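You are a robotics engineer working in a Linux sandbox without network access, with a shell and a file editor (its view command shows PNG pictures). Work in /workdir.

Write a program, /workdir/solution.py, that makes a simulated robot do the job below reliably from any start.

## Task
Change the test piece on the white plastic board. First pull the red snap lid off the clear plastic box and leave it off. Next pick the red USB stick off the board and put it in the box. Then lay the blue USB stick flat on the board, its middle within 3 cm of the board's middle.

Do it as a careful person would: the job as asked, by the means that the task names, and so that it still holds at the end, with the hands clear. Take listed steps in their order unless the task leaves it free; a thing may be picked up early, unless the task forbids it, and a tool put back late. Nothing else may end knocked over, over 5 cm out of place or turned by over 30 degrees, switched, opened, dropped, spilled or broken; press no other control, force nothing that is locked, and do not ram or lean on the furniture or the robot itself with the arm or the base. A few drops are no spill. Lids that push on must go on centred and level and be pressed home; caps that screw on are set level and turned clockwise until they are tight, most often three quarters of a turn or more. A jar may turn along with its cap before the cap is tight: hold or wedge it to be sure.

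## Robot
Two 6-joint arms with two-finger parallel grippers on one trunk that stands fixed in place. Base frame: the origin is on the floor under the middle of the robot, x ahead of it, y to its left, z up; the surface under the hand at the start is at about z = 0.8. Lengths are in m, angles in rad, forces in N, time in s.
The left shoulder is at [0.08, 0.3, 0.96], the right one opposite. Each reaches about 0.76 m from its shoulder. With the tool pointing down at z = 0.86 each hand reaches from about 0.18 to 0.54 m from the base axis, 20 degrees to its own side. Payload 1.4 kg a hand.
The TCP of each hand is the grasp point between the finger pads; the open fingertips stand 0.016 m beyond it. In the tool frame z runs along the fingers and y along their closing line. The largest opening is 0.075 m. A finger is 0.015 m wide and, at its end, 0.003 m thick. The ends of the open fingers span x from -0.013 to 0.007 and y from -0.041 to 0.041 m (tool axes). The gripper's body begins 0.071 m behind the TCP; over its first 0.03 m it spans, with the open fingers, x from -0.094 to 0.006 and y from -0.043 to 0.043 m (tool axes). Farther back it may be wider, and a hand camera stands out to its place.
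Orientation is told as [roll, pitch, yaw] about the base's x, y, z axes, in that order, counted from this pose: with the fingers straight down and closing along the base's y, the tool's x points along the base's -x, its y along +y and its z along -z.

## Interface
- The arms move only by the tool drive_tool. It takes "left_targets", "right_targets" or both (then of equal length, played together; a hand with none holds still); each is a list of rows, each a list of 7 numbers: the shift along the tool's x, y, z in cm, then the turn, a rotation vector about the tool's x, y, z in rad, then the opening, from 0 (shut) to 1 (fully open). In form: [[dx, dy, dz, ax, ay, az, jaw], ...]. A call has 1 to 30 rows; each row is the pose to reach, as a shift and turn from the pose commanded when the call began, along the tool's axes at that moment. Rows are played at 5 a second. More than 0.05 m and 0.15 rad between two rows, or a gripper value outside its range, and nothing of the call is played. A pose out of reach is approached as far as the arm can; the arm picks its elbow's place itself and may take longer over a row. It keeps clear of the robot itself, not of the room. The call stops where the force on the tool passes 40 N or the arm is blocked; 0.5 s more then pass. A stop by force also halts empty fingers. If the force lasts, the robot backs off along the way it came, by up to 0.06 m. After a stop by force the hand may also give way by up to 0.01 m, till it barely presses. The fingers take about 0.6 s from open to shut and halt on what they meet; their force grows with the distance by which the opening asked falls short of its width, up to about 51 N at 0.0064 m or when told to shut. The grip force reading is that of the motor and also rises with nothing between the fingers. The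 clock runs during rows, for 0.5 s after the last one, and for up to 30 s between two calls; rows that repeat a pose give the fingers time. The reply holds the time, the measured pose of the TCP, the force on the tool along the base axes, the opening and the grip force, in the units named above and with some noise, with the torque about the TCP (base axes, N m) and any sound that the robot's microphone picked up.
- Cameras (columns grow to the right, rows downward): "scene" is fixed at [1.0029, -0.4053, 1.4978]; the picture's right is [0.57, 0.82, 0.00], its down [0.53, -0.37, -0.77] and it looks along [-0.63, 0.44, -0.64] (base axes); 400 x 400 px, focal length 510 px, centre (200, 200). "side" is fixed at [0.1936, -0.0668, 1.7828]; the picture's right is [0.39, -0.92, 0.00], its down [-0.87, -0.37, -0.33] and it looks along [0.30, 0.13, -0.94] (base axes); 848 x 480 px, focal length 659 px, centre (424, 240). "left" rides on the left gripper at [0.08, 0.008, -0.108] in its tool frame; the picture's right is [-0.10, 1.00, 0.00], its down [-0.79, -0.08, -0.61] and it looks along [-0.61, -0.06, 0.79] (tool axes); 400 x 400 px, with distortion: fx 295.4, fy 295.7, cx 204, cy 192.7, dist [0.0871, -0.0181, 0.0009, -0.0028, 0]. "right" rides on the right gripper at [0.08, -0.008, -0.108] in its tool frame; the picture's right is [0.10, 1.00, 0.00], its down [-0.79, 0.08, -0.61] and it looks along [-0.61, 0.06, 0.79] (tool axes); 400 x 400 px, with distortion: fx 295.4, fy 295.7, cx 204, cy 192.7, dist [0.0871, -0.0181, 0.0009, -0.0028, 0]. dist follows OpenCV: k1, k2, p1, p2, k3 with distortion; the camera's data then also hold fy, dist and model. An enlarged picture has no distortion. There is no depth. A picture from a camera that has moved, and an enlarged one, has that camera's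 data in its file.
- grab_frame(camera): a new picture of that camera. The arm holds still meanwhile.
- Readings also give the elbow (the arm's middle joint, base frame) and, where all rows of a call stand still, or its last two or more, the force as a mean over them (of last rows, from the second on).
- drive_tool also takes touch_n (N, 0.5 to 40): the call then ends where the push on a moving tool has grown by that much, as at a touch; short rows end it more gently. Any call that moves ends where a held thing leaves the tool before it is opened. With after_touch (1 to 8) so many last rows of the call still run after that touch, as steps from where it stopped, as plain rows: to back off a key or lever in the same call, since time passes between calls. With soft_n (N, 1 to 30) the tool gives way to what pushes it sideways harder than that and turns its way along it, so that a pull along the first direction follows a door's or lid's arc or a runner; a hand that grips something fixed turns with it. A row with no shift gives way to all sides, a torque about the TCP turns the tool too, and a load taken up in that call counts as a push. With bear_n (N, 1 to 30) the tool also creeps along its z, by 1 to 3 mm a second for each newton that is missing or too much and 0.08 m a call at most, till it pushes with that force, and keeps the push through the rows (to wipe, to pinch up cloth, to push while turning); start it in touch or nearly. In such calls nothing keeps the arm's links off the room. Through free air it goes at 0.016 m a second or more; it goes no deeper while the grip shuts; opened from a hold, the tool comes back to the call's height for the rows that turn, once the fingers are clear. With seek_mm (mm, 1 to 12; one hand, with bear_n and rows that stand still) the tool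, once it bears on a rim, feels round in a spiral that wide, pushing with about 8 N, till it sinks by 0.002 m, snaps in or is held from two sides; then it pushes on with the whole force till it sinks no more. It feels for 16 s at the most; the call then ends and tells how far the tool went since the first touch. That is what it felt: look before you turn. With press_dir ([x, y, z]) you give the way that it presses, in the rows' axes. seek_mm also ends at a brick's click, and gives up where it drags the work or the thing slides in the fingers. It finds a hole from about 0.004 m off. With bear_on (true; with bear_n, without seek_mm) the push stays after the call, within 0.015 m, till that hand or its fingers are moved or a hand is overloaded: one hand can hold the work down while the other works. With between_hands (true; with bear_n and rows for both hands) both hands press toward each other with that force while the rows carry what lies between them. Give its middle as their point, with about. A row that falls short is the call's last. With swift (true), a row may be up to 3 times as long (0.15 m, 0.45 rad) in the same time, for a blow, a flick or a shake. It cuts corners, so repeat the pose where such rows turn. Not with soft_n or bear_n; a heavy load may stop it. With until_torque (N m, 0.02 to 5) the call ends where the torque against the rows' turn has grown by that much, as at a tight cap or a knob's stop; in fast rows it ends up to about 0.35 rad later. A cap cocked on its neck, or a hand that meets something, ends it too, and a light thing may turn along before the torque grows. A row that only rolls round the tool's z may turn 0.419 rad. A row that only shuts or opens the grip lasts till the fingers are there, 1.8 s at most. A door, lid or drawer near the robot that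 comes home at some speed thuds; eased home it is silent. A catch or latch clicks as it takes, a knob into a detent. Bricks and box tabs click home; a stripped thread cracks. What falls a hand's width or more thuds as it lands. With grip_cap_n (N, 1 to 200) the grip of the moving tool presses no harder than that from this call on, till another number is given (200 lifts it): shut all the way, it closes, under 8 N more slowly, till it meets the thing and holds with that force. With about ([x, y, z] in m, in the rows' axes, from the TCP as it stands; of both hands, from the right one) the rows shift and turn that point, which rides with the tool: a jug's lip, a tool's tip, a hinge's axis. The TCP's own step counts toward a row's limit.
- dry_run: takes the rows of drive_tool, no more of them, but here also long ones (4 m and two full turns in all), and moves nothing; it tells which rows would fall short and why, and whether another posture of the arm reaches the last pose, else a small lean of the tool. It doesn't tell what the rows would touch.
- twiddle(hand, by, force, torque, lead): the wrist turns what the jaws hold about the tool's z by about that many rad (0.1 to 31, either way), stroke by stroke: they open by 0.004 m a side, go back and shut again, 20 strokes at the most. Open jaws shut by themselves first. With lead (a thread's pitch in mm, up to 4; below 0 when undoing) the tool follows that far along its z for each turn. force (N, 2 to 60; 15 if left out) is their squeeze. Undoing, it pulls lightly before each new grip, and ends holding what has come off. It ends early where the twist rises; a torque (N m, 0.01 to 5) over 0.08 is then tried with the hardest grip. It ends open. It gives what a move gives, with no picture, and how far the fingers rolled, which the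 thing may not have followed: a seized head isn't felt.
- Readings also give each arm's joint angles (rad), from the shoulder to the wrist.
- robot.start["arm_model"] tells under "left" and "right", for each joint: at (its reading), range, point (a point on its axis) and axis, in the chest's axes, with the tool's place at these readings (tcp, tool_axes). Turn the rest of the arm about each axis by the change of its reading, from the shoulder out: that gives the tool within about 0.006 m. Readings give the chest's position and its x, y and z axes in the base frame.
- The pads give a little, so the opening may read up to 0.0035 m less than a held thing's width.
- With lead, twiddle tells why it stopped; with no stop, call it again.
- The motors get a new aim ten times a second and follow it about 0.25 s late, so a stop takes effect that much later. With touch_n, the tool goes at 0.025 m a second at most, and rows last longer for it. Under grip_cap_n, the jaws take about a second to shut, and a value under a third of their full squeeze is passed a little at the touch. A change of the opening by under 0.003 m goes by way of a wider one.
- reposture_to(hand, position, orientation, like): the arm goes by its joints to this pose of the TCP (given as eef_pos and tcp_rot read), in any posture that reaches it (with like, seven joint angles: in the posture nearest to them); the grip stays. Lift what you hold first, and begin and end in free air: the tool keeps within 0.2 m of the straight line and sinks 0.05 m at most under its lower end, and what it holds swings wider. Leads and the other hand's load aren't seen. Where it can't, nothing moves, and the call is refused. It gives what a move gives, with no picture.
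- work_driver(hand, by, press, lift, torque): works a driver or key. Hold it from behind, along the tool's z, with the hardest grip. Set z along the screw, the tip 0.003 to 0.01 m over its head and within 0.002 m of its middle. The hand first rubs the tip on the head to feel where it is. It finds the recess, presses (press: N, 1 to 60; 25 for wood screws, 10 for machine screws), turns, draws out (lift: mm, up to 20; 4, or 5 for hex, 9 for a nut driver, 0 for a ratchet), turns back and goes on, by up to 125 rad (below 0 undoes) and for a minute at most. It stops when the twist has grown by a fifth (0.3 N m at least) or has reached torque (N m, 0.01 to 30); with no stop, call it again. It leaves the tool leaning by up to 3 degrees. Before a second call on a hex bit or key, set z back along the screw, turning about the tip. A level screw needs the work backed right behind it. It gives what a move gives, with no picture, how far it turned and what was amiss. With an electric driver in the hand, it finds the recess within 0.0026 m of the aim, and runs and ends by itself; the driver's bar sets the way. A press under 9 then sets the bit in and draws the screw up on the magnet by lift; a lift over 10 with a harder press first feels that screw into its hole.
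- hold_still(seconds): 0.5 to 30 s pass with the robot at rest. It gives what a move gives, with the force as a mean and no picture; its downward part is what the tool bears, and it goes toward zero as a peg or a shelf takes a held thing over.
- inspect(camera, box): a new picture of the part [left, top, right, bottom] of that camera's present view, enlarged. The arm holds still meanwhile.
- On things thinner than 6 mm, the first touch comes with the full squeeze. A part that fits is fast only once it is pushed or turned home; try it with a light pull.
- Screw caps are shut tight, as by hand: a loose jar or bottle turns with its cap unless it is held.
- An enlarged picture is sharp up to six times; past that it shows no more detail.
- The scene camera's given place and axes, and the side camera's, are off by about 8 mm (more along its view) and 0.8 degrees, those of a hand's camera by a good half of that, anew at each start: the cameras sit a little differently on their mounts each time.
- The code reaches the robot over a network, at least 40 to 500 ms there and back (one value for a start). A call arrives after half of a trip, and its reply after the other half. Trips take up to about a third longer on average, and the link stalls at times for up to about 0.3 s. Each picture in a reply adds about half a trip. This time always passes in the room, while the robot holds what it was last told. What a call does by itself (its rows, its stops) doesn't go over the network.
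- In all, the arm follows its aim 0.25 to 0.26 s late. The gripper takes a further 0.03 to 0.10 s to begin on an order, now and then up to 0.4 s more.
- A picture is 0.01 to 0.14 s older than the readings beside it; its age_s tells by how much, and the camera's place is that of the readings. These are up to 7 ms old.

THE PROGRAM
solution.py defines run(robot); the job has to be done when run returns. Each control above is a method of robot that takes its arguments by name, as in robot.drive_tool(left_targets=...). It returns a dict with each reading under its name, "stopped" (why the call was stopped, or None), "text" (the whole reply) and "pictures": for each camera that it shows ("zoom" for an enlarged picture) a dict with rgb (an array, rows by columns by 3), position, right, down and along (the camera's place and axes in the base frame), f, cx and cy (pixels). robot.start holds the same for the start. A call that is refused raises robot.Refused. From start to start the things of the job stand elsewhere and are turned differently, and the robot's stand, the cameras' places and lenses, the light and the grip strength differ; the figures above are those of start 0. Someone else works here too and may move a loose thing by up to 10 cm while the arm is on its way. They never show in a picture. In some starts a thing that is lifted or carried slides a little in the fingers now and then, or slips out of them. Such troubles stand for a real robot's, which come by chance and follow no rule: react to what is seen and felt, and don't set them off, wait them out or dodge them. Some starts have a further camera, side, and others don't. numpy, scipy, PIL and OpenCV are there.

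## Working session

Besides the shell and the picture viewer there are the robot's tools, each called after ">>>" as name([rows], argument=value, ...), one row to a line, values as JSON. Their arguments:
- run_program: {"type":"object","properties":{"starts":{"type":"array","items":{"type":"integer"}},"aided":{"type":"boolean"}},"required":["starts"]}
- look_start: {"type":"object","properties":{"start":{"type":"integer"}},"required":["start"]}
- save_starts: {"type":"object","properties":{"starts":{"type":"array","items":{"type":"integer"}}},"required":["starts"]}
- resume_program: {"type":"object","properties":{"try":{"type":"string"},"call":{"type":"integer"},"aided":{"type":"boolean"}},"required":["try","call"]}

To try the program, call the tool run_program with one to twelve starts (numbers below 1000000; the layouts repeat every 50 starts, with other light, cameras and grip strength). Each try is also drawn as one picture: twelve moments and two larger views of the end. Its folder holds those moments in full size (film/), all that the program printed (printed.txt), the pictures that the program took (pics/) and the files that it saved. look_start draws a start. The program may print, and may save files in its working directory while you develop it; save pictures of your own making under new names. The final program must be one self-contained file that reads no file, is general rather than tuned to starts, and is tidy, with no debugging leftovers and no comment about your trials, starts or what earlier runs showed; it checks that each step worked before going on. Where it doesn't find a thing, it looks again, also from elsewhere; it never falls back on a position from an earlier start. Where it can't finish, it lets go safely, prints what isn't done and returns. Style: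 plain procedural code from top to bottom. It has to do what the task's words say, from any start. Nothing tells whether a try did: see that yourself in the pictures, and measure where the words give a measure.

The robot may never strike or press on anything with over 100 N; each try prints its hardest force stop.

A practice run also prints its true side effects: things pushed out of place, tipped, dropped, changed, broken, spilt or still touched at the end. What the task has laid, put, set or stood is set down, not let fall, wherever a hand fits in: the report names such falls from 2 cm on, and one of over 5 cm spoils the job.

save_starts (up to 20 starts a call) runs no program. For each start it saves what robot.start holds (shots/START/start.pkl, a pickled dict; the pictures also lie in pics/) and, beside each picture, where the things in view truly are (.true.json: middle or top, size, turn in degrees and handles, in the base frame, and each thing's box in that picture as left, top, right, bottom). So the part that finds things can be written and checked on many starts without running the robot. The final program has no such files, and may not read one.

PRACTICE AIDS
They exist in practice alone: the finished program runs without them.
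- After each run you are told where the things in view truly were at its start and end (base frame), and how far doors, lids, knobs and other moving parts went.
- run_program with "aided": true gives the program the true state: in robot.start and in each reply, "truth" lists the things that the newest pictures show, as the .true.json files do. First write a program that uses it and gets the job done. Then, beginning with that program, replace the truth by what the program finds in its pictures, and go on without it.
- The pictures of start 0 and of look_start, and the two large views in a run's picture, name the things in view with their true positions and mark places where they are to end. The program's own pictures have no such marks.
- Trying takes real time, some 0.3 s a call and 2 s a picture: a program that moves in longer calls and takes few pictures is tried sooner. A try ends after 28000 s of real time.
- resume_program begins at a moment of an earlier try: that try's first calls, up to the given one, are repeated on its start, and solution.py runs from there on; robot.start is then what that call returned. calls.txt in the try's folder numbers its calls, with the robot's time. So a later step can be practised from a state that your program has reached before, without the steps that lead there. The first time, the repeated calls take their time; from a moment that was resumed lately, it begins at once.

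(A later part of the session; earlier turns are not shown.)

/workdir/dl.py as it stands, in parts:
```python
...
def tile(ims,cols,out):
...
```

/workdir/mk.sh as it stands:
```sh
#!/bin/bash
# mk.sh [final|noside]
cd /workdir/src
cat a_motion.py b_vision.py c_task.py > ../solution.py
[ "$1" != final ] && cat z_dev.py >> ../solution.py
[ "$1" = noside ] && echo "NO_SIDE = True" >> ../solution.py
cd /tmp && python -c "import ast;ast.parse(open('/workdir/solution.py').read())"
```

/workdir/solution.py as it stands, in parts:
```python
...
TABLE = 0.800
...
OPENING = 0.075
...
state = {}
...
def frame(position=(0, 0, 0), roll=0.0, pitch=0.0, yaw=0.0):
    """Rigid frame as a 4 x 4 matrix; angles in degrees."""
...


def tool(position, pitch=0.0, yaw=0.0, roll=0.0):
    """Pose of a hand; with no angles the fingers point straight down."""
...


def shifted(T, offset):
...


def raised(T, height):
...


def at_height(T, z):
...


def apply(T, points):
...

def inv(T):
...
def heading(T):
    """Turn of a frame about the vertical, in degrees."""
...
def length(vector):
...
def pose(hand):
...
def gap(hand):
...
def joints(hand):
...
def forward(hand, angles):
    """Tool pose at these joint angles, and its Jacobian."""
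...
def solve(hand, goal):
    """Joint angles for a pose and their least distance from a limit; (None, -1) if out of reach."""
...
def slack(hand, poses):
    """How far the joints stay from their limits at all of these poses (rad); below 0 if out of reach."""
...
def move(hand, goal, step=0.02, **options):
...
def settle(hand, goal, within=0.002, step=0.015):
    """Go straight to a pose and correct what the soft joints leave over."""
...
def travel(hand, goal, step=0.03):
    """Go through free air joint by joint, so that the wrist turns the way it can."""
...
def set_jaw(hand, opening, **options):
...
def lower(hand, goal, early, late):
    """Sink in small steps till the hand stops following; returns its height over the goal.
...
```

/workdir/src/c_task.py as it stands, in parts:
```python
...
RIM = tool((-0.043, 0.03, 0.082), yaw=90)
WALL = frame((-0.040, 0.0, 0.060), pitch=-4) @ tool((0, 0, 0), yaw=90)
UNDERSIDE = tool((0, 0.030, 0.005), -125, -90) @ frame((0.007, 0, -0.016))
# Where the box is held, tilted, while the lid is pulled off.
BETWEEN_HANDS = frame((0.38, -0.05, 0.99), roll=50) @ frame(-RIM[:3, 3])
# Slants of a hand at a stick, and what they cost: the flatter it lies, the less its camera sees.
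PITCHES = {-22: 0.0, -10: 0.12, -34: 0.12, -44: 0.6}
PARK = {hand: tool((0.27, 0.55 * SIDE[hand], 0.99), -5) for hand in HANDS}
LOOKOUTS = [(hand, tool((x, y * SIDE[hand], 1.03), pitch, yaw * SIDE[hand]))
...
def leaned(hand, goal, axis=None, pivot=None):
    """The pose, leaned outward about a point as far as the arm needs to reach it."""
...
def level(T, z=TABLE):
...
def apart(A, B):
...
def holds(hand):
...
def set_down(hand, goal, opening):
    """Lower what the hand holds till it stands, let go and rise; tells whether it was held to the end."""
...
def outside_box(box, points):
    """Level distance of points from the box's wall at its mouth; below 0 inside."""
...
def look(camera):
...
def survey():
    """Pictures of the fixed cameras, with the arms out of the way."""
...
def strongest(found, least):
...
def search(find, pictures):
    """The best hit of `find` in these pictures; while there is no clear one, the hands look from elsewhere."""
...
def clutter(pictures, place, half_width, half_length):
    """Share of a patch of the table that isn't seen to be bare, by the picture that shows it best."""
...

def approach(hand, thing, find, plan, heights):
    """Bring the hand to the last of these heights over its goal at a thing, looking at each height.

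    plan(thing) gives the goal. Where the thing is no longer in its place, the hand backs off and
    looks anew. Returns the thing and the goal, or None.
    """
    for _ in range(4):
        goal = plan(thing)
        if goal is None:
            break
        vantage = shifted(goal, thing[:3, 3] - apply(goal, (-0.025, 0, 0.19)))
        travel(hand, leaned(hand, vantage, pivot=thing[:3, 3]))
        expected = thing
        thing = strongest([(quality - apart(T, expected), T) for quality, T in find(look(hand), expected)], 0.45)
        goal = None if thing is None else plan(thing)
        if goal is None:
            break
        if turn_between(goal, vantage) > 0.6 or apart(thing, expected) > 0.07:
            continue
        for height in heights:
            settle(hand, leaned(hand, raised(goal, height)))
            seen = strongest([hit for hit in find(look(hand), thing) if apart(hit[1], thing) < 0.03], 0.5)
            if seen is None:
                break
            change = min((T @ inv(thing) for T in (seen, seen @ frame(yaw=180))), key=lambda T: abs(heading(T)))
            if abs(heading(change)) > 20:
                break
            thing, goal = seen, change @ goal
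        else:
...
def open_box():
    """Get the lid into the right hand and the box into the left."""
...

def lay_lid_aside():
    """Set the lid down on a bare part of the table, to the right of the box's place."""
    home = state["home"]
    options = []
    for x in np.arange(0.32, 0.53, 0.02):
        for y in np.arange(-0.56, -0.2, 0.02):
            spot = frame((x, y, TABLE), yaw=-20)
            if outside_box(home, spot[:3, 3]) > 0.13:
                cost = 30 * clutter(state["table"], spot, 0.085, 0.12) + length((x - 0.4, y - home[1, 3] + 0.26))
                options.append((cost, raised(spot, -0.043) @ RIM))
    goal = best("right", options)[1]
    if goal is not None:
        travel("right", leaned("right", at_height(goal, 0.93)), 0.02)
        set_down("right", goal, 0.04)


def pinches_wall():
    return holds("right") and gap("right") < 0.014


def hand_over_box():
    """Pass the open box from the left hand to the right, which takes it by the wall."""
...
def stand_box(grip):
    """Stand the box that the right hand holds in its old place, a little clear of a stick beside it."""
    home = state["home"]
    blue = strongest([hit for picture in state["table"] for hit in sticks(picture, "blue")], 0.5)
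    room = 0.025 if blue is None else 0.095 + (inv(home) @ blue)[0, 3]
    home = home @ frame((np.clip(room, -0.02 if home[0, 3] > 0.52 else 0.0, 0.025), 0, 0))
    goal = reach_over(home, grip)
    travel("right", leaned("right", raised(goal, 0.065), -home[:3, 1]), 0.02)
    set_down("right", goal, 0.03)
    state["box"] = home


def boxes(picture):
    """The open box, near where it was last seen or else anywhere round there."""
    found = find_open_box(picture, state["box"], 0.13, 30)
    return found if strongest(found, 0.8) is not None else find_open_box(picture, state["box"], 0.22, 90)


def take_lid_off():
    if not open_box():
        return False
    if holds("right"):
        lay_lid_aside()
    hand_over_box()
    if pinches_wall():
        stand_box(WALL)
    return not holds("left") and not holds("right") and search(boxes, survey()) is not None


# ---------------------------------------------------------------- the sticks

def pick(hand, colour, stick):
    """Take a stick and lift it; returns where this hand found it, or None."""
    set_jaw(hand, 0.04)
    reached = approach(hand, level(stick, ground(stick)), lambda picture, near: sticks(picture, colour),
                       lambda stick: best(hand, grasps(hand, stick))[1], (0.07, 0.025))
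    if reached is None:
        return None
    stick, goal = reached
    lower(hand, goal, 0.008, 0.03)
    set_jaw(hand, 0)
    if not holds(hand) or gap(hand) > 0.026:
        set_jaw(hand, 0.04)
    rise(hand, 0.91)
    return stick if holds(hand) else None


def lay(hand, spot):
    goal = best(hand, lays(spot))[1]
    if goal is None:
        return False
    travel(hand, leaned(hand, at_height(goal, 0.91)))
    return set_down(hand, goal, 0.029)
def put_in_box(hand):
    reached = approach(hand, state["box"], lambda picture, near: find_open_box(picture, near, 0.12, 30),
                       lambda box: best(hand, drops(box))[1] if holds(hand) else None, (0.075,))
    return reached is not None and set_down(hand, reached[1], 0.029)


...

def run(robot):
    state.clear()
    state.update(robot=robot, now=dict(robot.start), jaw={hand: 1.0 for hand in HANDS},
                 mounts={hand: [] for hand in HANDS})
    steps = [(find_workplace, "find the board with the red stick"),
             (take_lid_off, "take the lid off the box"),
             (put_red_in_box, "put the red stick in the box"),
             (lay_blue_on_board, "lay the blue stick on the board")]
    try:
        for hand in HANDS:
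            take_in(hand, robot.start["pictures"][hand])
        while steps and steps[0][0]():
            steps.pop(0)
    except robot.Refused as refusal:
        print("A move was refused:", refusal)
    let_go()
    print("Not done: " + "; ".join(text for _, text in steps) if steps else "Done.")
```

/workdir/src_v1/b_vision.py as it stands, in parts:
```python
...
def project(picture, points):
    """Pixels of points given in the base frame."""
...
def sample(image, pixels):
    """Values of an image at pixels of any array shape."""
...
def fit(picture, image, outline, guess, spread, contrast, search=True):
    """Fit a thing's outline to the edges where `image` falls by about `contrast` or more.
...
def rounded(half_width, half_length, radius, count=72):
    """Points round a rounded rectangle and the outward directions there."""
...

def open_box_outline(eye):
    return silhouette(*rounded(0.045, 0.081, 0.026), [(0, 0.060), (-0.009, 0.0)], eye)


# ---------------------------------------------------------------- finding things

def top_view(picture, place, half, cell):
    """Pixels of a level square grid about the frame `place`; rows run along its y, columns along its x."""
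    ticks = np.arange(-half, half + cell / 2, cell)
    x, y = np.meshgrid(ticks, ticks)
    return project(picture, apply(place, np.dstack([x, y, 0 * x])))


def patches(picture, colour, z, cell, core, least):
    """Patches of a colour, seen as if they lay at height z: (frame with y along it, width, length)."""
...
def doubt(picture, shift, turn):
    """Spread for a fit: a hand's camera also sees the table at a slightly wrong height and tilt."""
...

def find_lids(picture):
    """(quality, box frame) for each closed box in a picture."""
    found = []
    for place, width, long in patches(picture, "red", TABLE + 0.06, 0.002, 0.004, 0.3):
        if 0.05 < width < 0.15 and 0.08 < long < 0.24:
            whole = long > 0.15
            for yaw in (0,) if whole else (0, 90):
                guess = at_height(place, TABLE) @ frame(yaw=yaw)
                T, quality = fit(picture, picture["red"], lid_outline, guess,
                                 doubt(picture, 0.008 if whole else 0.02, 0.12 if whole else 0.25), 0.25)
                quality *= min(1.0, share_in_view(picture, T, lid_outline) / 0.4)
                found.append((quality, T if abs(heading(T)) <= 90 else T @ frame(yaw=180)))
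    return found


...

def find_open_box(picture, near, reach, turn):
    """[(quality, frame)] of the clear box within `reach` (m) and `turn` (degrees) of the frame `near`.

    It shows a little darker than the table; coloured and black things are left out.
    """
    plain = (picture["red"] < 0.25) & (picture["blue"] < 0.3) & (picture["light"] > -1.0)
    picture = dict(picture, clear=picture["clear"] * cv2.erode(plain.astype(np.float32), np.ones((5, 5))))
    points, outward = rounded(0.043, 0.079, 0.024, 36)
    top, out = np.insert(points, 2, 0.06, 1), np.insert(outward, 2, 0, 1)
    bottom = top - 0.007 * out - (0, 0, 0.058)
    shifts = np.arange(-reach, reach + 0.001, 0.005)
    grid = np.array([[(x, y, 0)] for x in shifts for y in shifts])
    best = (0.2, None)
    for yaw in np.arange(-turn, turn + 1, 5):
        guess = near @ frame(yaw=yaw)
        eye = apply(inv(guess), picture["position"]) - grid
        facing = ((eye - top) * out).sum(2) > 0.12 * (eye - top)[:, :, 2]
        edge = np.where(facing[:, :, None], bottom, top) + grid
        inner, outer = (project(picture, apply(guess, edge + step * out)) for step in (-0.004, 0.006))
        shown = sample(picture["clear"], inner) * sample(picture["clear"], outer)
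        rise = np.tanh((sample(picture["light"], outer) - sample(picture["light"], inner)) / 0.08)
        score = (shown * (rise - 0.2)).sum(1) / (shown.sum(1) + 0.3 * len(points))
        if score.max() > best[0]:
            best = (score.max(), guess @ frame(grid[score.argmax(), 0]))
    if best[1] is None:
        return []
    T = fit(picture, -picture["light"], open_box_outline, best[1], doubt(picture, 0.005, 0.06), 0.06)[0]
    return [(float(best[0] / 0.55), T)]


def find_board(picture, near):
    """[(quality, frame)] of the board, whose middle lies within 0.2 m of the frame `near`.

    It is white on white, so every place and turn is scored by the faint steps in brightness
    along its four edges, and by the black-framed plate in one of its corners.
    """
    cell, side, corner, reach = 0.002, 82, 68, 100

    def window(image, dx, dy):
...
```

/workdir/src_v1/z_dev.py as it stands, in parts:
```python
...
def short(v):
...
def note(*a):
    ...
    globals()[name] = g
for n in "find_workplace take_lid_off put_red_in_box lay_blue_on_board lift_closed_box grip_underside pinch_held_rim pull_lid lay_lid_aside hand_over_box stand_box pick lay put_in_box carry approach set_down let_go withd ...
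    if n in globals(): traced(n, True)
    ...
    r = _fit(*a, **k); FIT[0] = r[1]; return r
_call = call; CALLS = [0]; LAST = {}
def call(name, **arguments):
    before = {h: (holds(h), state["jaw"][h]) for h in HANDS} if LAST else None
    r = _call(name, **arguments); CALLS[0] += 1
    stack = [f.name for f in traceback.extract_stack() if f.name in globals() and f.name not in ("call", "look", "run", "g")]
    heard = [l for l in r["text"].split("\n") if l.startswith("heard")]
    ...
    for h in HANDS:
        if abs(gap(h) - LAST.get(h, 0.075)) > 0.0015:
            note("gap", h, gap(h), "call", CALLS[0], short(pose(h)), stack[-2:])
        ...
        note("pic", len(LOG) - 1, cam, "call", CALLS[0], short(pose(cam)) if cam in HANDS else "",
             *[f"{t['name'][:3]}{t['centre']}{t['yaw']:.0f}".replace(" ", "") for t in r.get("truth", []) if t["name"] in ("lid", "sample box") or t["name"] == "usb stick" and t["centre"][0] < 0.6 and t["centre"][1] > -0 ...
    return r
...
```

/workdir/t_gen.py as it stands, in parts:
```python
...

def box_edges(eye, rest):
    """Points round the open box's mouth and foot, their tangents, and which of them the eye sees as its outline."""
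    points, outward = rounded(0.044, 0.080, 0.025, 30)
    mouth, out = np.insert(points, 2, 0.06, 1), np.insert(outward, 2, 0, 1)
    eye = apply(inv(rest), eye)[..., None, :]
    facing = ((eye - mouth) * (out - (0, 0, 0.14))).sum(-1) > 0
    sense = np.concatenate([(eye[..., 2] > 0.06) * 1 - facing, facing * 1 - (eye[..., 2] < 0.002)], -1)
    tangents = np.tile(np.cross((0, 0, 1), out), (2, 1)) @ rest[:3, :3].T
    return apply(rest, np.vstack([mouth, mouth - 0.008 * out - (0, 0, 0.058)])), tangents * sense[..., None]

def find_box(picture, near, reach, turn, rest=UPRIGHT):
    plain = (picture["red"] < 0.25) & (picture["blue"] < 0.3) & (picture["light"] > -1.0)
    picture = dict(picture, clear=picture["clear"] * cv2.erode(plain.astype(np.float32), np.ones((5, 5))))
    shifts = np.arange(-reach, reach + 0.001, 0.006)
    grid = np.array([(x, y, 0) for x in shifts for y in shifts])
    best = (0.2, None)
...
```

View /workdir/v/a.png

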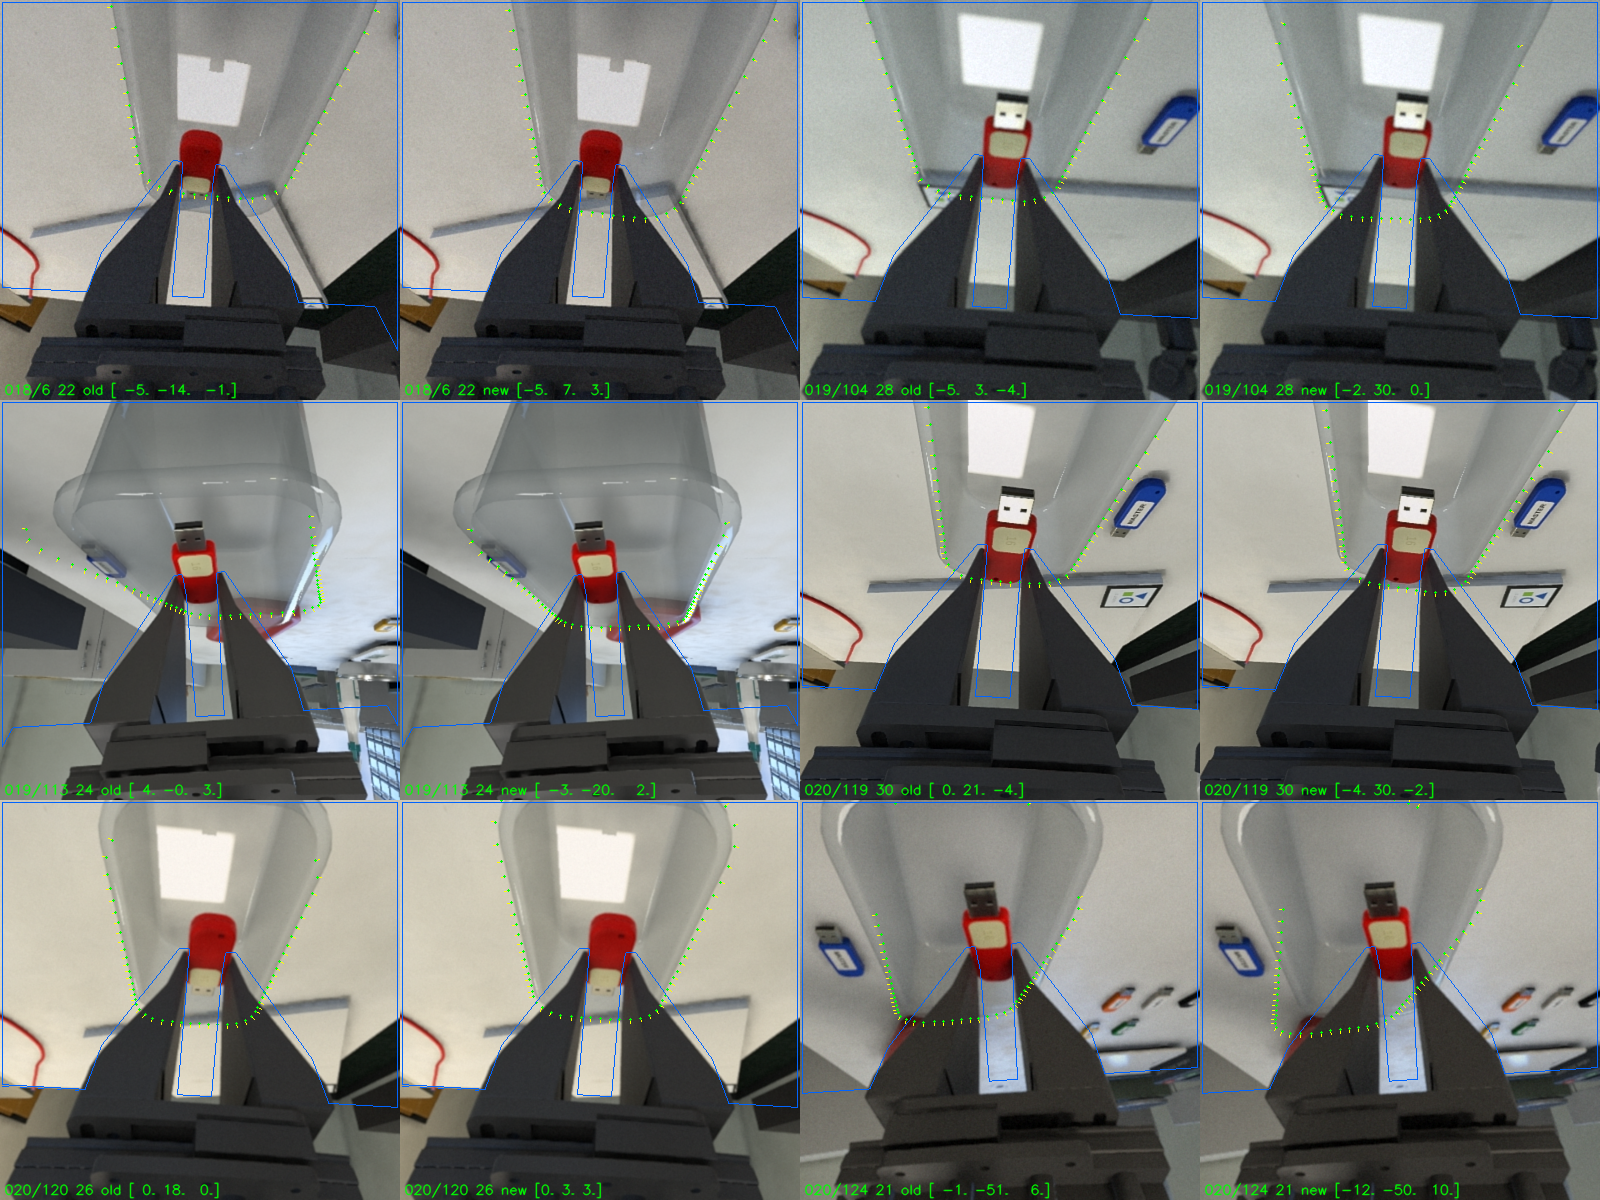

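```bash
cd /workdir && cp -r src src_v2 && python - <<'E'
import re
def rep(a,b):
    global s
    assert s.count(a)==1,(s.count(a),a)
    s=s.replace(a,b)
def between(a,b,new):
    global s
    i=s.index(a); j=s.index(b,i)
    s=s[:i]+new+s[j:]

p='src/b_vision.py'; s=open(p).read()
between('def open_box_outline(eye):','# ---------------------------------------------------------------- finding things','''def box_edges(eye, rest):
    """Points round the mouth and foot of the open box, lying as `rest` tells, and their tangents.

    The tangents are zero where the eye, or each of several, doesn't see the point on the outline.
    """
    points, outward = rounded(0.0445, 0.0805, 0.025, 30)
    mouth, out = np.insert(points, 2, 0.06, 1), np.insert(outward, 2, 0, 1)
    eye = apply(inv(rest), eye)[..., None, :]
    facing = np.where(((eye - mouth) * (out - (0, 0, 0.14))).sum(-1) > 0, 1, 0)
    sense = np.concatenate([(eye[..., 2] > 0.06) - facing, facing - (eye[..., 2] < 0.002)], -1)
    tangents = np.tile(np.cross((0, 0, 1), out), (2, 1)) @ rest[:3, :3].T
    return apply(rest, np.vstack([mouth, mouth - 0.008 * out - (0, 0, 0.058)])), tangents * sense[..., None]


''')
between('def find_open_box(','def find_board(','''def find_open_box(picture, near, reach, turn, rest=UPRIGHT):
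    """[(quality, frame)] of the clear box within `reach` (m) and `turn` (degrees) of the frame `near`.

    It shows a little darker than the table; coloured and black things are left out.
    """
    def outline(eye):
        points, tangents = box_edges(eye, rest)
        return points[tangents.any(1)], tangents[tangents.any(1)]

    plain = (picture["red"] < 0.25) & (picture["blue"] < 0.3) & (picture["light"] > -1.0)
    picture = dict(picture, clear=picture["clear"] * cv2.erode(plain.astype(np.float32), np.ones((5, 5))))
    shifts = np.arange(-reach, reach + 0.001, 0.006)
    grid = np.array([(x, y, 0) for x in shifts for y in shifts if np.hypot(x, y) < reach])
    best = (0.2, None)
    for yaw in np.arange(-turn, turn + 1, 6):
        guess = near @ frame(yaw=yaw)
        eyes = apply(inv(guess), picture["position"]) - grid
        points, tangents = box_edges(eyes, rest)
        out = np.cross(points - eyes[:, None], tangents)
        size = np.linalg.norm(out, axis=2)
        out *= 0.005 / (size[:, :, None] + 1e-9)
        inner, outer = (project(picture, apply(guess, points + grid[:, None] + step)) for step in (-out, out))
        shown = sample(picture["clear"], inner) * sample(picture["clear"], outer) * (size > 0)
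        rise = np.tanh((sample(picture["light"], outer) - sample(picture["light"], inner)) / 0.08)
        score = (shown * (rise - 0.2)).sum(1) / (shown.sum(1) + 0.3 * (size > 0).sum(1))
        if score.max() > best[0]:
            best = (score.max(), guess @ frame(grid[score.argmax()]))
    if best[1] is None:
        return []
    T, quality = fit(picture, -picture["light"], outline, best[1], doubt(picture, 0.005, 0.06), 0.06)
    return [(float(best[0] + quality / 2), T)]


''')
rep('''# ---------------------------------------------------------------- finding things
''','''# ---------------------------------------------------------------- finding things

# How the open box can lie; on its side, the mouth faces -x.
UPRIGHT = frame()
ON_SIDE = frame((0.024, 0, 0), pitch=-81) @ frame((0.036, 0, 0))
UPSIDE_DOWN = frame((0, 0, 0.061), pitch=180)

''')
rep('''def find_lids(picture):
    """(quality, box frame) for each closed box in a picture."""
    found = []
    for place, width, long in patches(picture, "red", TABLE + 0.06, 0.002, 0.004, 0.3):''','''def find_lids(picture, base=TABLE):
    """(quality, frame) for each lid in a picture; the frame is that of a box under it at height `base`."""
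    found = []
    for place, width, long in patches(picture, "red", base + 0.06, 0.002, 0.004, 0.3):''')
rep('at_height(place, TABLE) @ frame(yaw=yaw)','at_height(place, base) @ frame(yaw=yaw)')
open(p,'w').write(s)

p='src/c_task.py'; s=open(p).read()
rep('frame((0.38, -0.05, 0.99), roll=50)','frame((0.38, -0.05, 1.005), roll=50)')
rep('''PARK = {''','''# Height of the box's frame for a lid that lies on the table.
LOOSE_LID = TABLE - 0.043
PARK = {''')
rep('''def approach(hand, thing, find, plan, heights):
    """Bring the hand to the last of these heights over its goal at a thing, looking at each height.

    plan(thing) gives the goal. Where the thing is no longer in its place, the hand backs off and
    looks anew. Returns the thing and the goal, or None.
    """''','''def approach(hand, thing, find, plan, heights, back=0.0):
    """Bring the hand to the last of these heights over its goal at a thing, looking at each height.

    plan(thing) gives the goal; the looks are taken from `back` behind it. Where the thing is no
    longer in its place, the hand backs off and looks anew. Returns the thing and the goal, or None.
    """''')
rep('settle(hand, leaned(hand, raised(goal, height)))','settle(hand, leaned(hand, shifted(goal, (*back * goal[:2, 0], height))))')
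rep('if holds(hand) else None, (0.075,))','if holds(hand) else None, (0.075,), 0.045)')
between('def lay_lid_aside():','def pinches_wall():','''def pinch_fallen(thing, find, grip, depth):
    """Take up the lid or the open box where it has fallen, by whichever long side the right hand reaches."""
    def plan(thing):
        sides = sorted((thing, thing @ frame(yaw=180)), key=lambda side: abs(heading(side)))
        goals = [raised(leaned("right", raised(side @ grip, 0.04)), -0.04) for side in sides]
        return next((goal for goal in goals if slack("right", [goal]) > 0), None)

    set_jaw("right", 0.04)
    reached = approach("right", thing, find, plan, (0.04,), 0.03)
    if reached is not None and lower("right", reached[1], 0.008, depth) < 0.018:
        set_jaw("right", 0)
        if not holds("right") or gap("right") > 0.016:
            set_jaw("right", 0.04)
    rise("right", 0.92)


def lay_lid_aside():
    """Set the lid down on a bare part of the table, to the right of the box's place; fetch it if it falls on the way."""
    home = state["home"]
    options = []
    for x in np.arange(0.32, 0.53, 0.02):
        for y in np.arange(-0.56, -0.2, 0.02):
            spot = frame((x, y, TABLE), yaw=-20)
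            if outside_box(home, spot[:3, 3]) > 0.13:
                cost = 30 * clutter(state["table"], spot, 0.085, 0.12) + length((x - 0.4, y - home[1, 3] + 0.26))
                options.append((cost, at_height(spot, LOOSE_LID) @ RIM))
    goal = best("right", options)[1]
    waiting = pose("left")
    lid = level(pose("right") @ inv(RIM), LOOSE_LID)
    for _ in range(3):
        if not holds("right"):
            settle("left", shifted(waiting, (-0.02, 0.22, 0.02)), 0.02, 0.02)
            pinch_fallen(lid, lambda picture, near: find_lids(picture, LOOSE_LID), RIM, 0.025)
        if holds("right"):
            travel("right", leaned("right", at_height(goal, 0.93)), 0.02)
            lid = level(pose("right") @ inv(RIM), LOOSE_LID)
            if holds("right") or apart(pose("right"), goal) < 0.05:
                set_down("right", goal, 0.05)
                break
    settle("left", waiting, 0.004, 0.02)


''')
rep('''    """Stand the box that the right hand holds in its old place, a little clear of a stick beside it."""''',
'''    """Stand the box that the right hand holds in its old place, a little clear of a stick beside it.

    Tells whether it was held to the end.
    """''')
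rep('''    set_down("right", goal, 0.03)
    state["box"] = home
''','''    state["box"] = home
    return set_down("right", goal, 0.03)
''')
between('def boxes(picture):','# ---------------------------------------------------------------- the sticks','''def boxes(picture):
    """The open box, near where it was last seen or else anywhere round there."""
    found = find_open_box(picture, state["box"], 0.13, 30)
    return found if strongest(found, 0.75) is not None else find_open_box(picture, state["box"], 0.24, 90)


def fallen_box():
    """How the open box lies after a fall, and where according to the right hand's camera; (None, None) if unseen."""
    rests = ((UPRIGHT, 90), (ON_SIDE, 180), (UPSIDE_DOWN, 90))
    near = frame((*(state["box"][:2, 3] + BETWEEN_HANDS[:2, 3]) / 2, TABLE))
    pictures = survey()
    box = search(lambda picture: [hit for rest, turn in rests[:2]
                                  for hit in find_open_box(picture, near, 0.24, turn, rest)], pictures)
    if box is None:
        return None, None
    set_jaw("right", OPENING)
    travel("right", leaned("right", tool(box[:3, 3] + (-0.01, 0, 0.22)), pivot=box[:3, 3]))
    pictures.append(look("right"))
    hits = [[find_open_box(picture, level(box), 0.06, turn, rest) for picture in pictures] for rest, turn in rests]
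    choice = np.argmax([sum(quality for found in each for quality, _ in found) for each in hits])
    box = strongest(hits[choice][-1], 0.5)
    return (None, None) if box is None else (rests[choice][0], level(box))


def tip_upright(box):
    """Push the box that lies on its side over by its upper rim, with the fingers shut."""
    way = apply(box, [(-0.07, 0, 0.13), (-0.07, 0, 0.075), (0.06, 0, 0.095), (0.06, 0, 0.14)])
    paths = [[leaned("right", tool(point, -22, yaw)) for point in way] for yaw in (0, 30, -30, 60)]
    path = max(paths, key=lambda path: slack("right", path))
    set_jaw("right", 0)
    travel("right", path[0])
    if lower("right", path[1], 0.03, 0.0) < 0.01:
        move("right", path[2], 0.015)
        move("right", path[3])
    set_jaw("right", 0.04)


def put_box_back():
    """Stand the open box in its place; if it falls, turn it upright and fetch it. Tells whether it stands upright."""
    rest = None
    for _ in range(6):
        if not pinches_wall():
            rest, box = fallen_box()
            if rest is ON_SIDE:
                tip_upright(box)
            elif rest is UPRIGHT:
                state["box"] = box
                pinch_fallen(box, lambda picture, near: find_open_box(picture, level(near), 0.12, 30), WALL, 0.004)
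        if pinches_wall() and stand_box(WALL):
            return search(boxes, survey()) is not None
    return rest is UPRIGHT


def take_lid_off():
    if not open_box():
        return False
    lay_lid_aside()
    hand_over_box()
    return not holds("left") and put_box_back()


''')
open(p,'w').write(s)

p='src/z_dev.py'; s=open(p).read()
rep('let_go withdraw_left"','let_go withdraw_left pinch_fallen fallen_box tip_upright put_box_back"')
rep('''    r = _call(name, **arguments); CALLS[0] += 1
''','''    if name == "drive_tool": maybe_slip()
    r = _call(name, **arguments); CALLS[0] += 1
''')
rep('''_call = call;''','''SLIPS = {}; TODO = []
def maybe_slip():
    names = [f.name for f in traceback.extract_stack()]
    for item in list(TODO):
        where, hand, count = item
        if all(w in names for w in where.split("/")) and holds(hand):
            item[2] -= 1
            if count > 0: continue
            TODO.remove(item); note("EMULATED SLIP", where, hand, short(pose(hand)))
            away = np.zeros(6)
            if gap(hand) > 0.06: away[:3] = (inv(pose(hand)) @ pose(hand) @ inv(UNDERSIDE) @ frame((0, 0.06, 0)) @ UNDERSIDE)[:3, 3] * 100
            _call("drive_tool", **{hand + "_targets": [[0] * 6 + [min(1, gap(hand) / OPENING + 0.45)]] * 2 + [[*map(float, away), 1]] * 4 + [[*map(float, away), 0]] * 5}, swift=True)
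_call = call;''')
rep('''def run(robot):
    try:''','''def run(robot):
    for t in robot.start.get("truth", []):
        if t["name"] == "sample box": TODO[:] = [list(x) for x in SLIPS.get(tuple(round(1000 * v) for v in t["centre"][:2]), SLIPS.get(None, []))]
    try:''')
rep('''*[f"{t['name'][:3]}{t['centre']}{t['yaw']:.0f}".replace''','''*[f"{t['name'][:3]}{t['centre']}{t['yaw']:.0f}t{t.get('tilt')}".replace''')
open(p,'w').write(s)
E
grep -n "open_box_outline" src/[abc]_*.py; ./mk.sh; echo 'SLIPS = {None: [("lay_lid_aside/lower", "left", 2)]}' >> solution.py
cat > t_r3.py <<'E'
from dv import *
import types,time
S=pickle.load(open(f'shots/0/start.pkl','rb'))
state.update(robot=types.SimpleNamespace(start=S),now=dict(S))
W=BETWEEN_HANDS@UNDERSIDE
for k in (0,0.3,0.6,1): print(solve('left',shifted(W,np.multiply(k,(-0.02,0.22,0.02)))))
E
python t_r3.py
```

```text
(array([ 0.3305,  0.3353,  0.    ,  1.9891, -0.0635,  0.4186, -0.6463]), 0.3836559215348904)
(array([ 0.1626,  0.2846,  0.    ,  1.9598,  0.352 ,  0.3071, -1.0043]), 0.2722290716022294)
(array([-0.0214,  0.3805,  0.    ,  1.7575,  1.0837,  0.2627, -1.6537]), 0.22775741966938107)
(None, -1.0)
```

```bash
cd /workdir && python - <<'E'
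p='src/c_task.py'; s=open(p).read()
def rep(a,b):
    global s
    assert s.count(a)==1,(s.count(a),a)
    s=s.replace(a,b)
rep('''    waiting = pose("left")
    lid = level''','''    waiting = pose("left")
    aside = raised(forward("left", joints("left") + (0.5, 0, 0, 0, 0, 0, 0))[0], 0.02)
    lid = level''')
rep('''            settle("left", shifted(waiting, (-0.02, 0.22, 0.02)), 0.02, 0.02)
''','''            move("left", aside)
''')
rep('''    settle("left", waiting, 0.004, 0.02)
''','''    if apart(pose("left"), waiting) > 0.02:
        settle("left", waiting)
''')
open(p,'w').write(s)
E
./mk.sh; cat >> solution.py <<'E'
SLIPS = {(489,-170): [("lay_lid_aside/lower", "left", 2)],
 (392,-170): [("lay_lid_aside/lower", "left", 2)],
 (518,-170): [("lay_lid_aside/travel", "right", 0)],
 (500,-273): [("hand_over_box/withdraw_left", "right", 1)],
 (550,-114): [("lay_lid_aside/travel", "right", 0), ("hand_over_box", "left", 1)]}
_l = lay_blue_on_board
lay_blue_on_board = lambda: True
E
```

```text
(no output)
```

>>> run_program(starts=[105,107,113,116,118,120], aided=true)

```text
start 105: the program ran to its end; ended at 349 s after 222 calls; force stops 0; side effects: none; picture: runs/023_start105/film.png
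truly, at the start (base frame, m): sample box middle [0.5, -0.105, 0.83], turned -90.0 degrees; usb stick middle [0.339, 0.202, 0.817], turned 178.0 degrees; usb stick middle [0.384, -0.138, 0.804], turned -90.0 degrees; white plastic board middle [0.41, 0.23, 0.806], turned 178.0 degrees; camera target plate middle [0.278, 0.372, 0.813], turned 177.0 degrees; lid middle [0.5, -0.105, 0.859], turned -90.0 degrees; usb stick middle [0.69, -0.285, 0.804], turned -94.0 degrees; usb stick middle [0.695, -0.39, 0.804], turned -87.0 degrees; dowel pin middle [0.714, -0.211, 0.829], turned -90.0 degrees; dowel pin middle [0.714, -0.159, 0.829], turned -90.0 degrees; usb stick middle [0.745, -0.29, 0.804], turned -85.0 degrees; red test lead middle [0.745, 0.244, 0.803]; pin stand middle [0.74, -0.185, 0.809], turned -90.0 degrees; usb stick middle [0.75, -0.385, 0.804], turned -96.0 degrees; dowel pin middle [0.766, -0.211, 0.829], turned -90.0 degrees; dowel pin middle [0.766, -0.159, 0.829], turned -90.0 degrees
truly, at the end (base frame, m): sample box middle [0.525, -0.101, 0.83], turned -94.0 degrees; usb stick middle [0.522, -0.091, 0.808], turned -117.0 degrees; usb stick middle [0.384, -0.138, 0.804], turned -90.0 degrees; white plastic board middle [0.41, 0.23, 0.806], turned 178.0 degrees; camera target plate middle [0.278, 0.371, 0.813], turned 177.0 degrees; lid middle [0.383, -0.324, 0.813], turned -112.0 degrees
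83.5 ['open_box', 'pull_lid'] stopped in row 1 (left hand): 
83.5 LOST left 0.0712 ['take_lid_off', 'open_box', 'pull_lid'] <0.416 -0.000 0.905 h-109 t82>
115.6 ['open_box', 'pull_lid'] None heard: pop
Done.
time 347.9 calls 222 pics 40 {'left': array([11.,  8.,  1.]), 'right': array([ 5., -0., -6.])}

start 107: the program ran to its end; ended at 346 s after 221 calls; force stops 0; side effects: none; picture: runs/023_start107/film.png
truly, at the start (base frame, m): sample box middle [0.489, -0.17, 0.83], turned -90.0 degrees; usb stick middle [0.418, 0.203, 0.817], turned 88.0 degrees; usb stick middle [0.35, -0.116, 0.804], turned -90.0 degrees; white plastic board middle [0.446, 0.132, 0.806], turned 88.0 degrees; lid middle [0.489, -0.17, 0.859], turned -90.0 degrees; camera target plate middle [0.587, 0.264, 0.813], turned 88.0 degrees; dowel pin middle [0.764, -0.211, 0.829], turned -90.0 degrees; dowel pin middle [0.764, -0.159, 0.829], turned -90.0 degrees; pin stand middle [0.79, -0.185, 0.809], turned -90.0 degrees; red test lead middle [0.795, 0.244, 0.803]; dowel pin middle [0.816, -0.211, 0.829], turned -90.0 degrees; dowel pin middle [0.816, -0.159, 0.829], turned -90.0 degrees
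truly, at the end (base frame, m): sample box middle [0.501, -0.175, 0.83], turned -91.0 degrees; usb stick middle [0.496, -0.185, 0.808], turned 92.0 degrees; usb stick middle [0.35, -0.116, 0.804], turned -90.0 degrees; white plastic board middle [0.446, 0.132, 0.806], turned 89.0 degrees; lid middle [0.403, -0.448, 0.813], turned -111.0 degrees
72.9 ['open_box', 'pull_lid'] None heard: pop
89.4 LOST left 0.0717 ['set_down', 'lower', 'follow'] <0.428 0.061 0.951 h-100 t78>
Done.
time 345.9 calls 220 pics 39 {'left': array([-1.,  1., -0.]), 'right': array([-2.,  3.,  0.])}

start 113: the program ran to its end; ended at 157 s after 107 calls; force stops 0; side effects: tub tipped; tub was pushed out of place; picture: runs/023_start113/film.png
truly, at the start (base frame, m): sample box middle [0.392, -0.17, 0.83], turned -90.0 degrees; usb stick middle [0.491, 0.151, 0.817], turned -15.0 degrees; usb stick middle [0.285, -0.253, 0.804], turned -90.0 degrees; white plastic board middle [0.416, 0.14, 0.806], turned -15.0 degrees; lid middle [0.392, -0.17, 0.859], turned -90.0 degrees; usb stick middle [0.582, -0.35, 0.804], turned -94.0 degrees; usb stick middle [0.637, -0.355, 0.804], turned -85.0 degrees; usb stick middle [0.587, -0.455, 0.804], turned -87.0 degrees; dowel pin middle [0.664, -0.211, 0.829], turned -90.0 degrees; usb stick middle [0.642, -0.45, 0.804], turned -96.0 degrees; camera target plate middle [0.511, -0.028, 0.813], turned -16.0 degrees; dowel pin middle [0.664, -0.159, 0.829], turned -90.0 degrees; usb stick middle [0.692, -0.35, 0.804], turned -102.0 degrees; red test lead middle [0.695, 0.244, 0.803]; pin stand middle [0.69, -0.185, 0.809], turned -90.0 degrees; dowel pin middle [0.716, -0.211, 0.829], turned -90.0 degrees
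truly, at the end (base frame, m): sample box middle [0.493, 0.043, 0.889], turned -106.0 degrees; usb stick middle [0.492, 0.151, 0.817], turned -15.0 degrees; usb stick middle [0.285, -0.253, 0.804], turned -90.0 degrees; white plastic board middle [0.416, 0.14, 0.806], turned -15.0 degrees; lid middle [0.398, -0.447, 0.813], turned -111.0 degrees; usb stick middle [0.587, -0.455, 0.804], turned -87.0 degrees; usb stick middle [0.582, -0.35, 0.804], turned -94.0 degrees; usb stick middle [0.642, -0.45, 0.804], turned -96.0 degrees; bench scale tare button middle [0.639, -0.705, 0.819], slid to -0.0 (shut 0.0, open 0.002)
truly, parts that move: bench scale tare button slides from 0 (shut) to 2 (open) mm: -0 at the start, -0 to -0 on the way, -0 at the end
70.8 ['open_box', 'pull_lid'] None heard: pop
142.3 ['lower', 'follow'] stopped in row 1 (left hand): 
Not done: take the lid off the box; put the red stick in the box; lay the blue stick on the board
time 156.9 calls 106 pics 18 {'left': array([10.,  2., -1.]), 'right': array([ 8., -2., -7.])}

start 116: the program ran to its end; ended at 215 s after 134 calls; force stops 0; side effects: none; picture: runs/023_start116/film.png
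truly, at the start (base frame, m): sample box middle [0.518, -0.17, 0.83], turned -90.0 degrees; usb stick middle [0.468, 0.105, 0.817], turned -164.0 degrees; usb stick middle [0.436, -0.19, 0.804], turned -90.0 degrees; white plastic board middle [0.527, 0.153, 0.806], turned -164.0 degrees; camera target plate middle [0.359, 0.249, 0.813], turned -165.0 degrees; lid middle [0.518, -0.17, 0.859], turned -90.0 degrees; usb stick middle [0.708, -0.35, 0.804], turned -94.0 degrees; usb stick middle [0.713, -0.455, 0.804], turned -87.0 degrees; dowel pin middle [0.764, -0.211, 0.829], turned -90.0 degrees; dowel pin middle [0.764, -0.159, 0.829], turned -90.0 degrees; red test lead middle [0.795, 0.244, 0.803]; pin stand middle [0.79, -0.185, 0.809], turned -90.0 degrees; dowel pin middle [0.816, -0.211, 0.829], turned -90.0 degrees; dowel pin middle [0.816, -0.159, 0.829], turned -90.0 degrees
truly, at the end (base frame, m): sample box middle [0.525, -0.175, 0.83], turned -92.0 degrees; usb stick middle [0.525, -0.174, 0.808], turned -94.0 degrees; usb stick middle [0.438, -0.191, 0.804], turned -91.0 degrees; white plastic board middle [0.527, 0.153, 0.806], turned -164.0 degrees; lid middle [0.414, -0.276, 0.813], turned 83.0 degrees; camera target plate middle [0.359, 0.249, 0.813], turned -165.0 degrees
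72.0 ['open_box', 'pull_lid'] None heard: pop
81.4 LOST right 0.0108 ['lay_lid_aside', 'travel', 'follow'] <0.416 -0.372 0.939 h-14 t2>
Done.
time 215.1 calls 133 pics 26 {'left': array([-2.,  1., -3.]), 'right': array([ 3.,  0., -8.])}

start 118: the program ran to its end; ended at 537 s after 138 calls; force stops 0; side effects: tub tipped; tub was pushed out of place; picture: runs/023_start118/film.png
truly, at the start (base frame, m): sample box middle [0.5, -0.273, 0.83], turned -90.0 degrees; usb stick middle [0.472, 0.006, 0.817], turned -60.0 degrees; usb stick middle [0.333, -0.317, 0.804], turned -90.0 degrees; white plastic board middle [0.411, 0.051, 0.806], turned -59.0 degrees; lid middle [0.5, -0.273, 0.859], turned -90.0 degrees; camera target plate middle [0.361, -0.136, 0.813], turned -60.0 degrees; dowel pin middle [0.714, -0.261, 0.829], turned -90.0 degrees; dowel pin middle [0.714, -0.209, 0.829], turned -90.0 degrees; usb stick middle [0.69, -0.453, 0.804], turned -94.0 degrees; pin stand middle [0.74, -0.235, 0.809], turned -90.0 degrees; red test lead middle [0.745, 0.194, 0.803]; dowel pin middle [0.766, -0.261, 0.829], turned -90.0 degrees; dowel pin middle [0.766, -0.209, 0.829], turned -90.0 degrees; usb stick middle [0.745, -0.458, 0.804], turned -85.0 degrees; usb stick middle [0.695, -0.558, 0.804], turned -87.0 degrees; usb stick middle [0.8, -0.453, 0.804], turned -102.0 degrees
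truly, at the end (base frame, m): sample box middle [0.423, 0.0, 0.889], turned -82.0 degrees; usb stick middle [0.472, 0.006, 0.817], turned -59.0 degrees; usb stick middle [0.333, -0.317, 0.804], turned -90.0 degrees; white plastic board middle [0.411, 0.051, 0.806], turned -59.0 degrees; lid middle [0.412, -0.547, 0.813], turned -108.0 degrees
97.5 ['open_box', 'pull_lid'] None heard: pop
158.7 LOST right 0.0067 ['withdraw_left', 'move', 'follow'] <0.384 -0.046 0.951 h82 t49>
Not done: take the lid off the box; put the red stick in the box; lay the blue stick on the board
time 536.3 calls 137 pics 40 {'left': array([ 2., -3.,  4.]), 'right': array([-7.,  8.,  7.])}

start 120: the program ran to its end; ended at 157 s after 108 calls; force stops 1, the hardest at 40 N; side effects: tub tipped; tub/cap on the floor; tub was pushed out of place; tub is still touched; picture: runs/023_start120/film.png
truly, at the start (base frame, m): sample box middle [0.55, -0.114, 0.83], turned -90.0 degrees; usb stick middle [0.413, 0.171, 0.817], turned -158.0 degrees; usb stick middle [0.343, -0.181, 0.804], turned -90.0 degrees; white plastic board middle [0.467, 0.225, 0.806], turned -158.0 degrees; camera target plate middle [0.29, 0.303, 0.813], turned -159.0 degrees; lid middle [0.55, -0.114, 0.859], turned -90.0 degrees; usb stick middle [0.74, -0.294, 0.804], turned -94.0 degrees; usb stick middle [0.745, -0.399, 0.804], turned -87.0 degrees; dowel pin middle [0.764, -0.211, 0.829], turned -90.0 degrees; dowel pin middle [0.764, -0.159, 0.829], turned -90.0 degrees; usb stick middle [0.795, -0.299, 0.804], turned -85.0 degrees; red test lead middle [0.795, 0.244, 0.803]; pin stand middle [0.79, -0.185, 0.809], turned -90.0 degrees; dowel pin middle [0.816, -0.211, 0.829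], turned -90.0 degrees; dowel pin middle [0.816, -0.159, 0.829], turned -90.0 degrees
truly, at the end (base frame, m): sample box middle [0.405, 0.024, 0.889], turned -47.0 degrees; usb stick middle [0.413, 0.171, 0.817], turned -158.0 degrees; usb stick middle [0.343, -0.184, 0.804], turned -90.0 degrees; white plastic board middle [0.467, 0.225, 0.806], turned -158.0 degrees; camera target plate middle [0.29, 0.302, 0.813], turned -159.0 degrees; crimp pin middle [0.804, 0.044, 0.803], turned -59.0 degrees; dowel pin middle [0.764, -0.159, 0.829], turned -90.0 degrees; red test lead middle [0.795, 0.244, 0.803]
77.4 ['open_box', 'pull_lid'] None heard: pop
86.4 LOST right 0.0109 ['lay_lid_aside', 'travel', 'follow'] <0.395 -0.313 0.938 h-3 t2>
148.2 ['lower', 'follow'] stopped in row 1 (left hand): 
Not done: take the lid off the box; put the red stick in the box; lay the blue stick on the board
time 156.7 calls 106 pics 17 {'left': array([ 5.,  4., -0.]), 'right': array([-3., -1.,  1.])}
```

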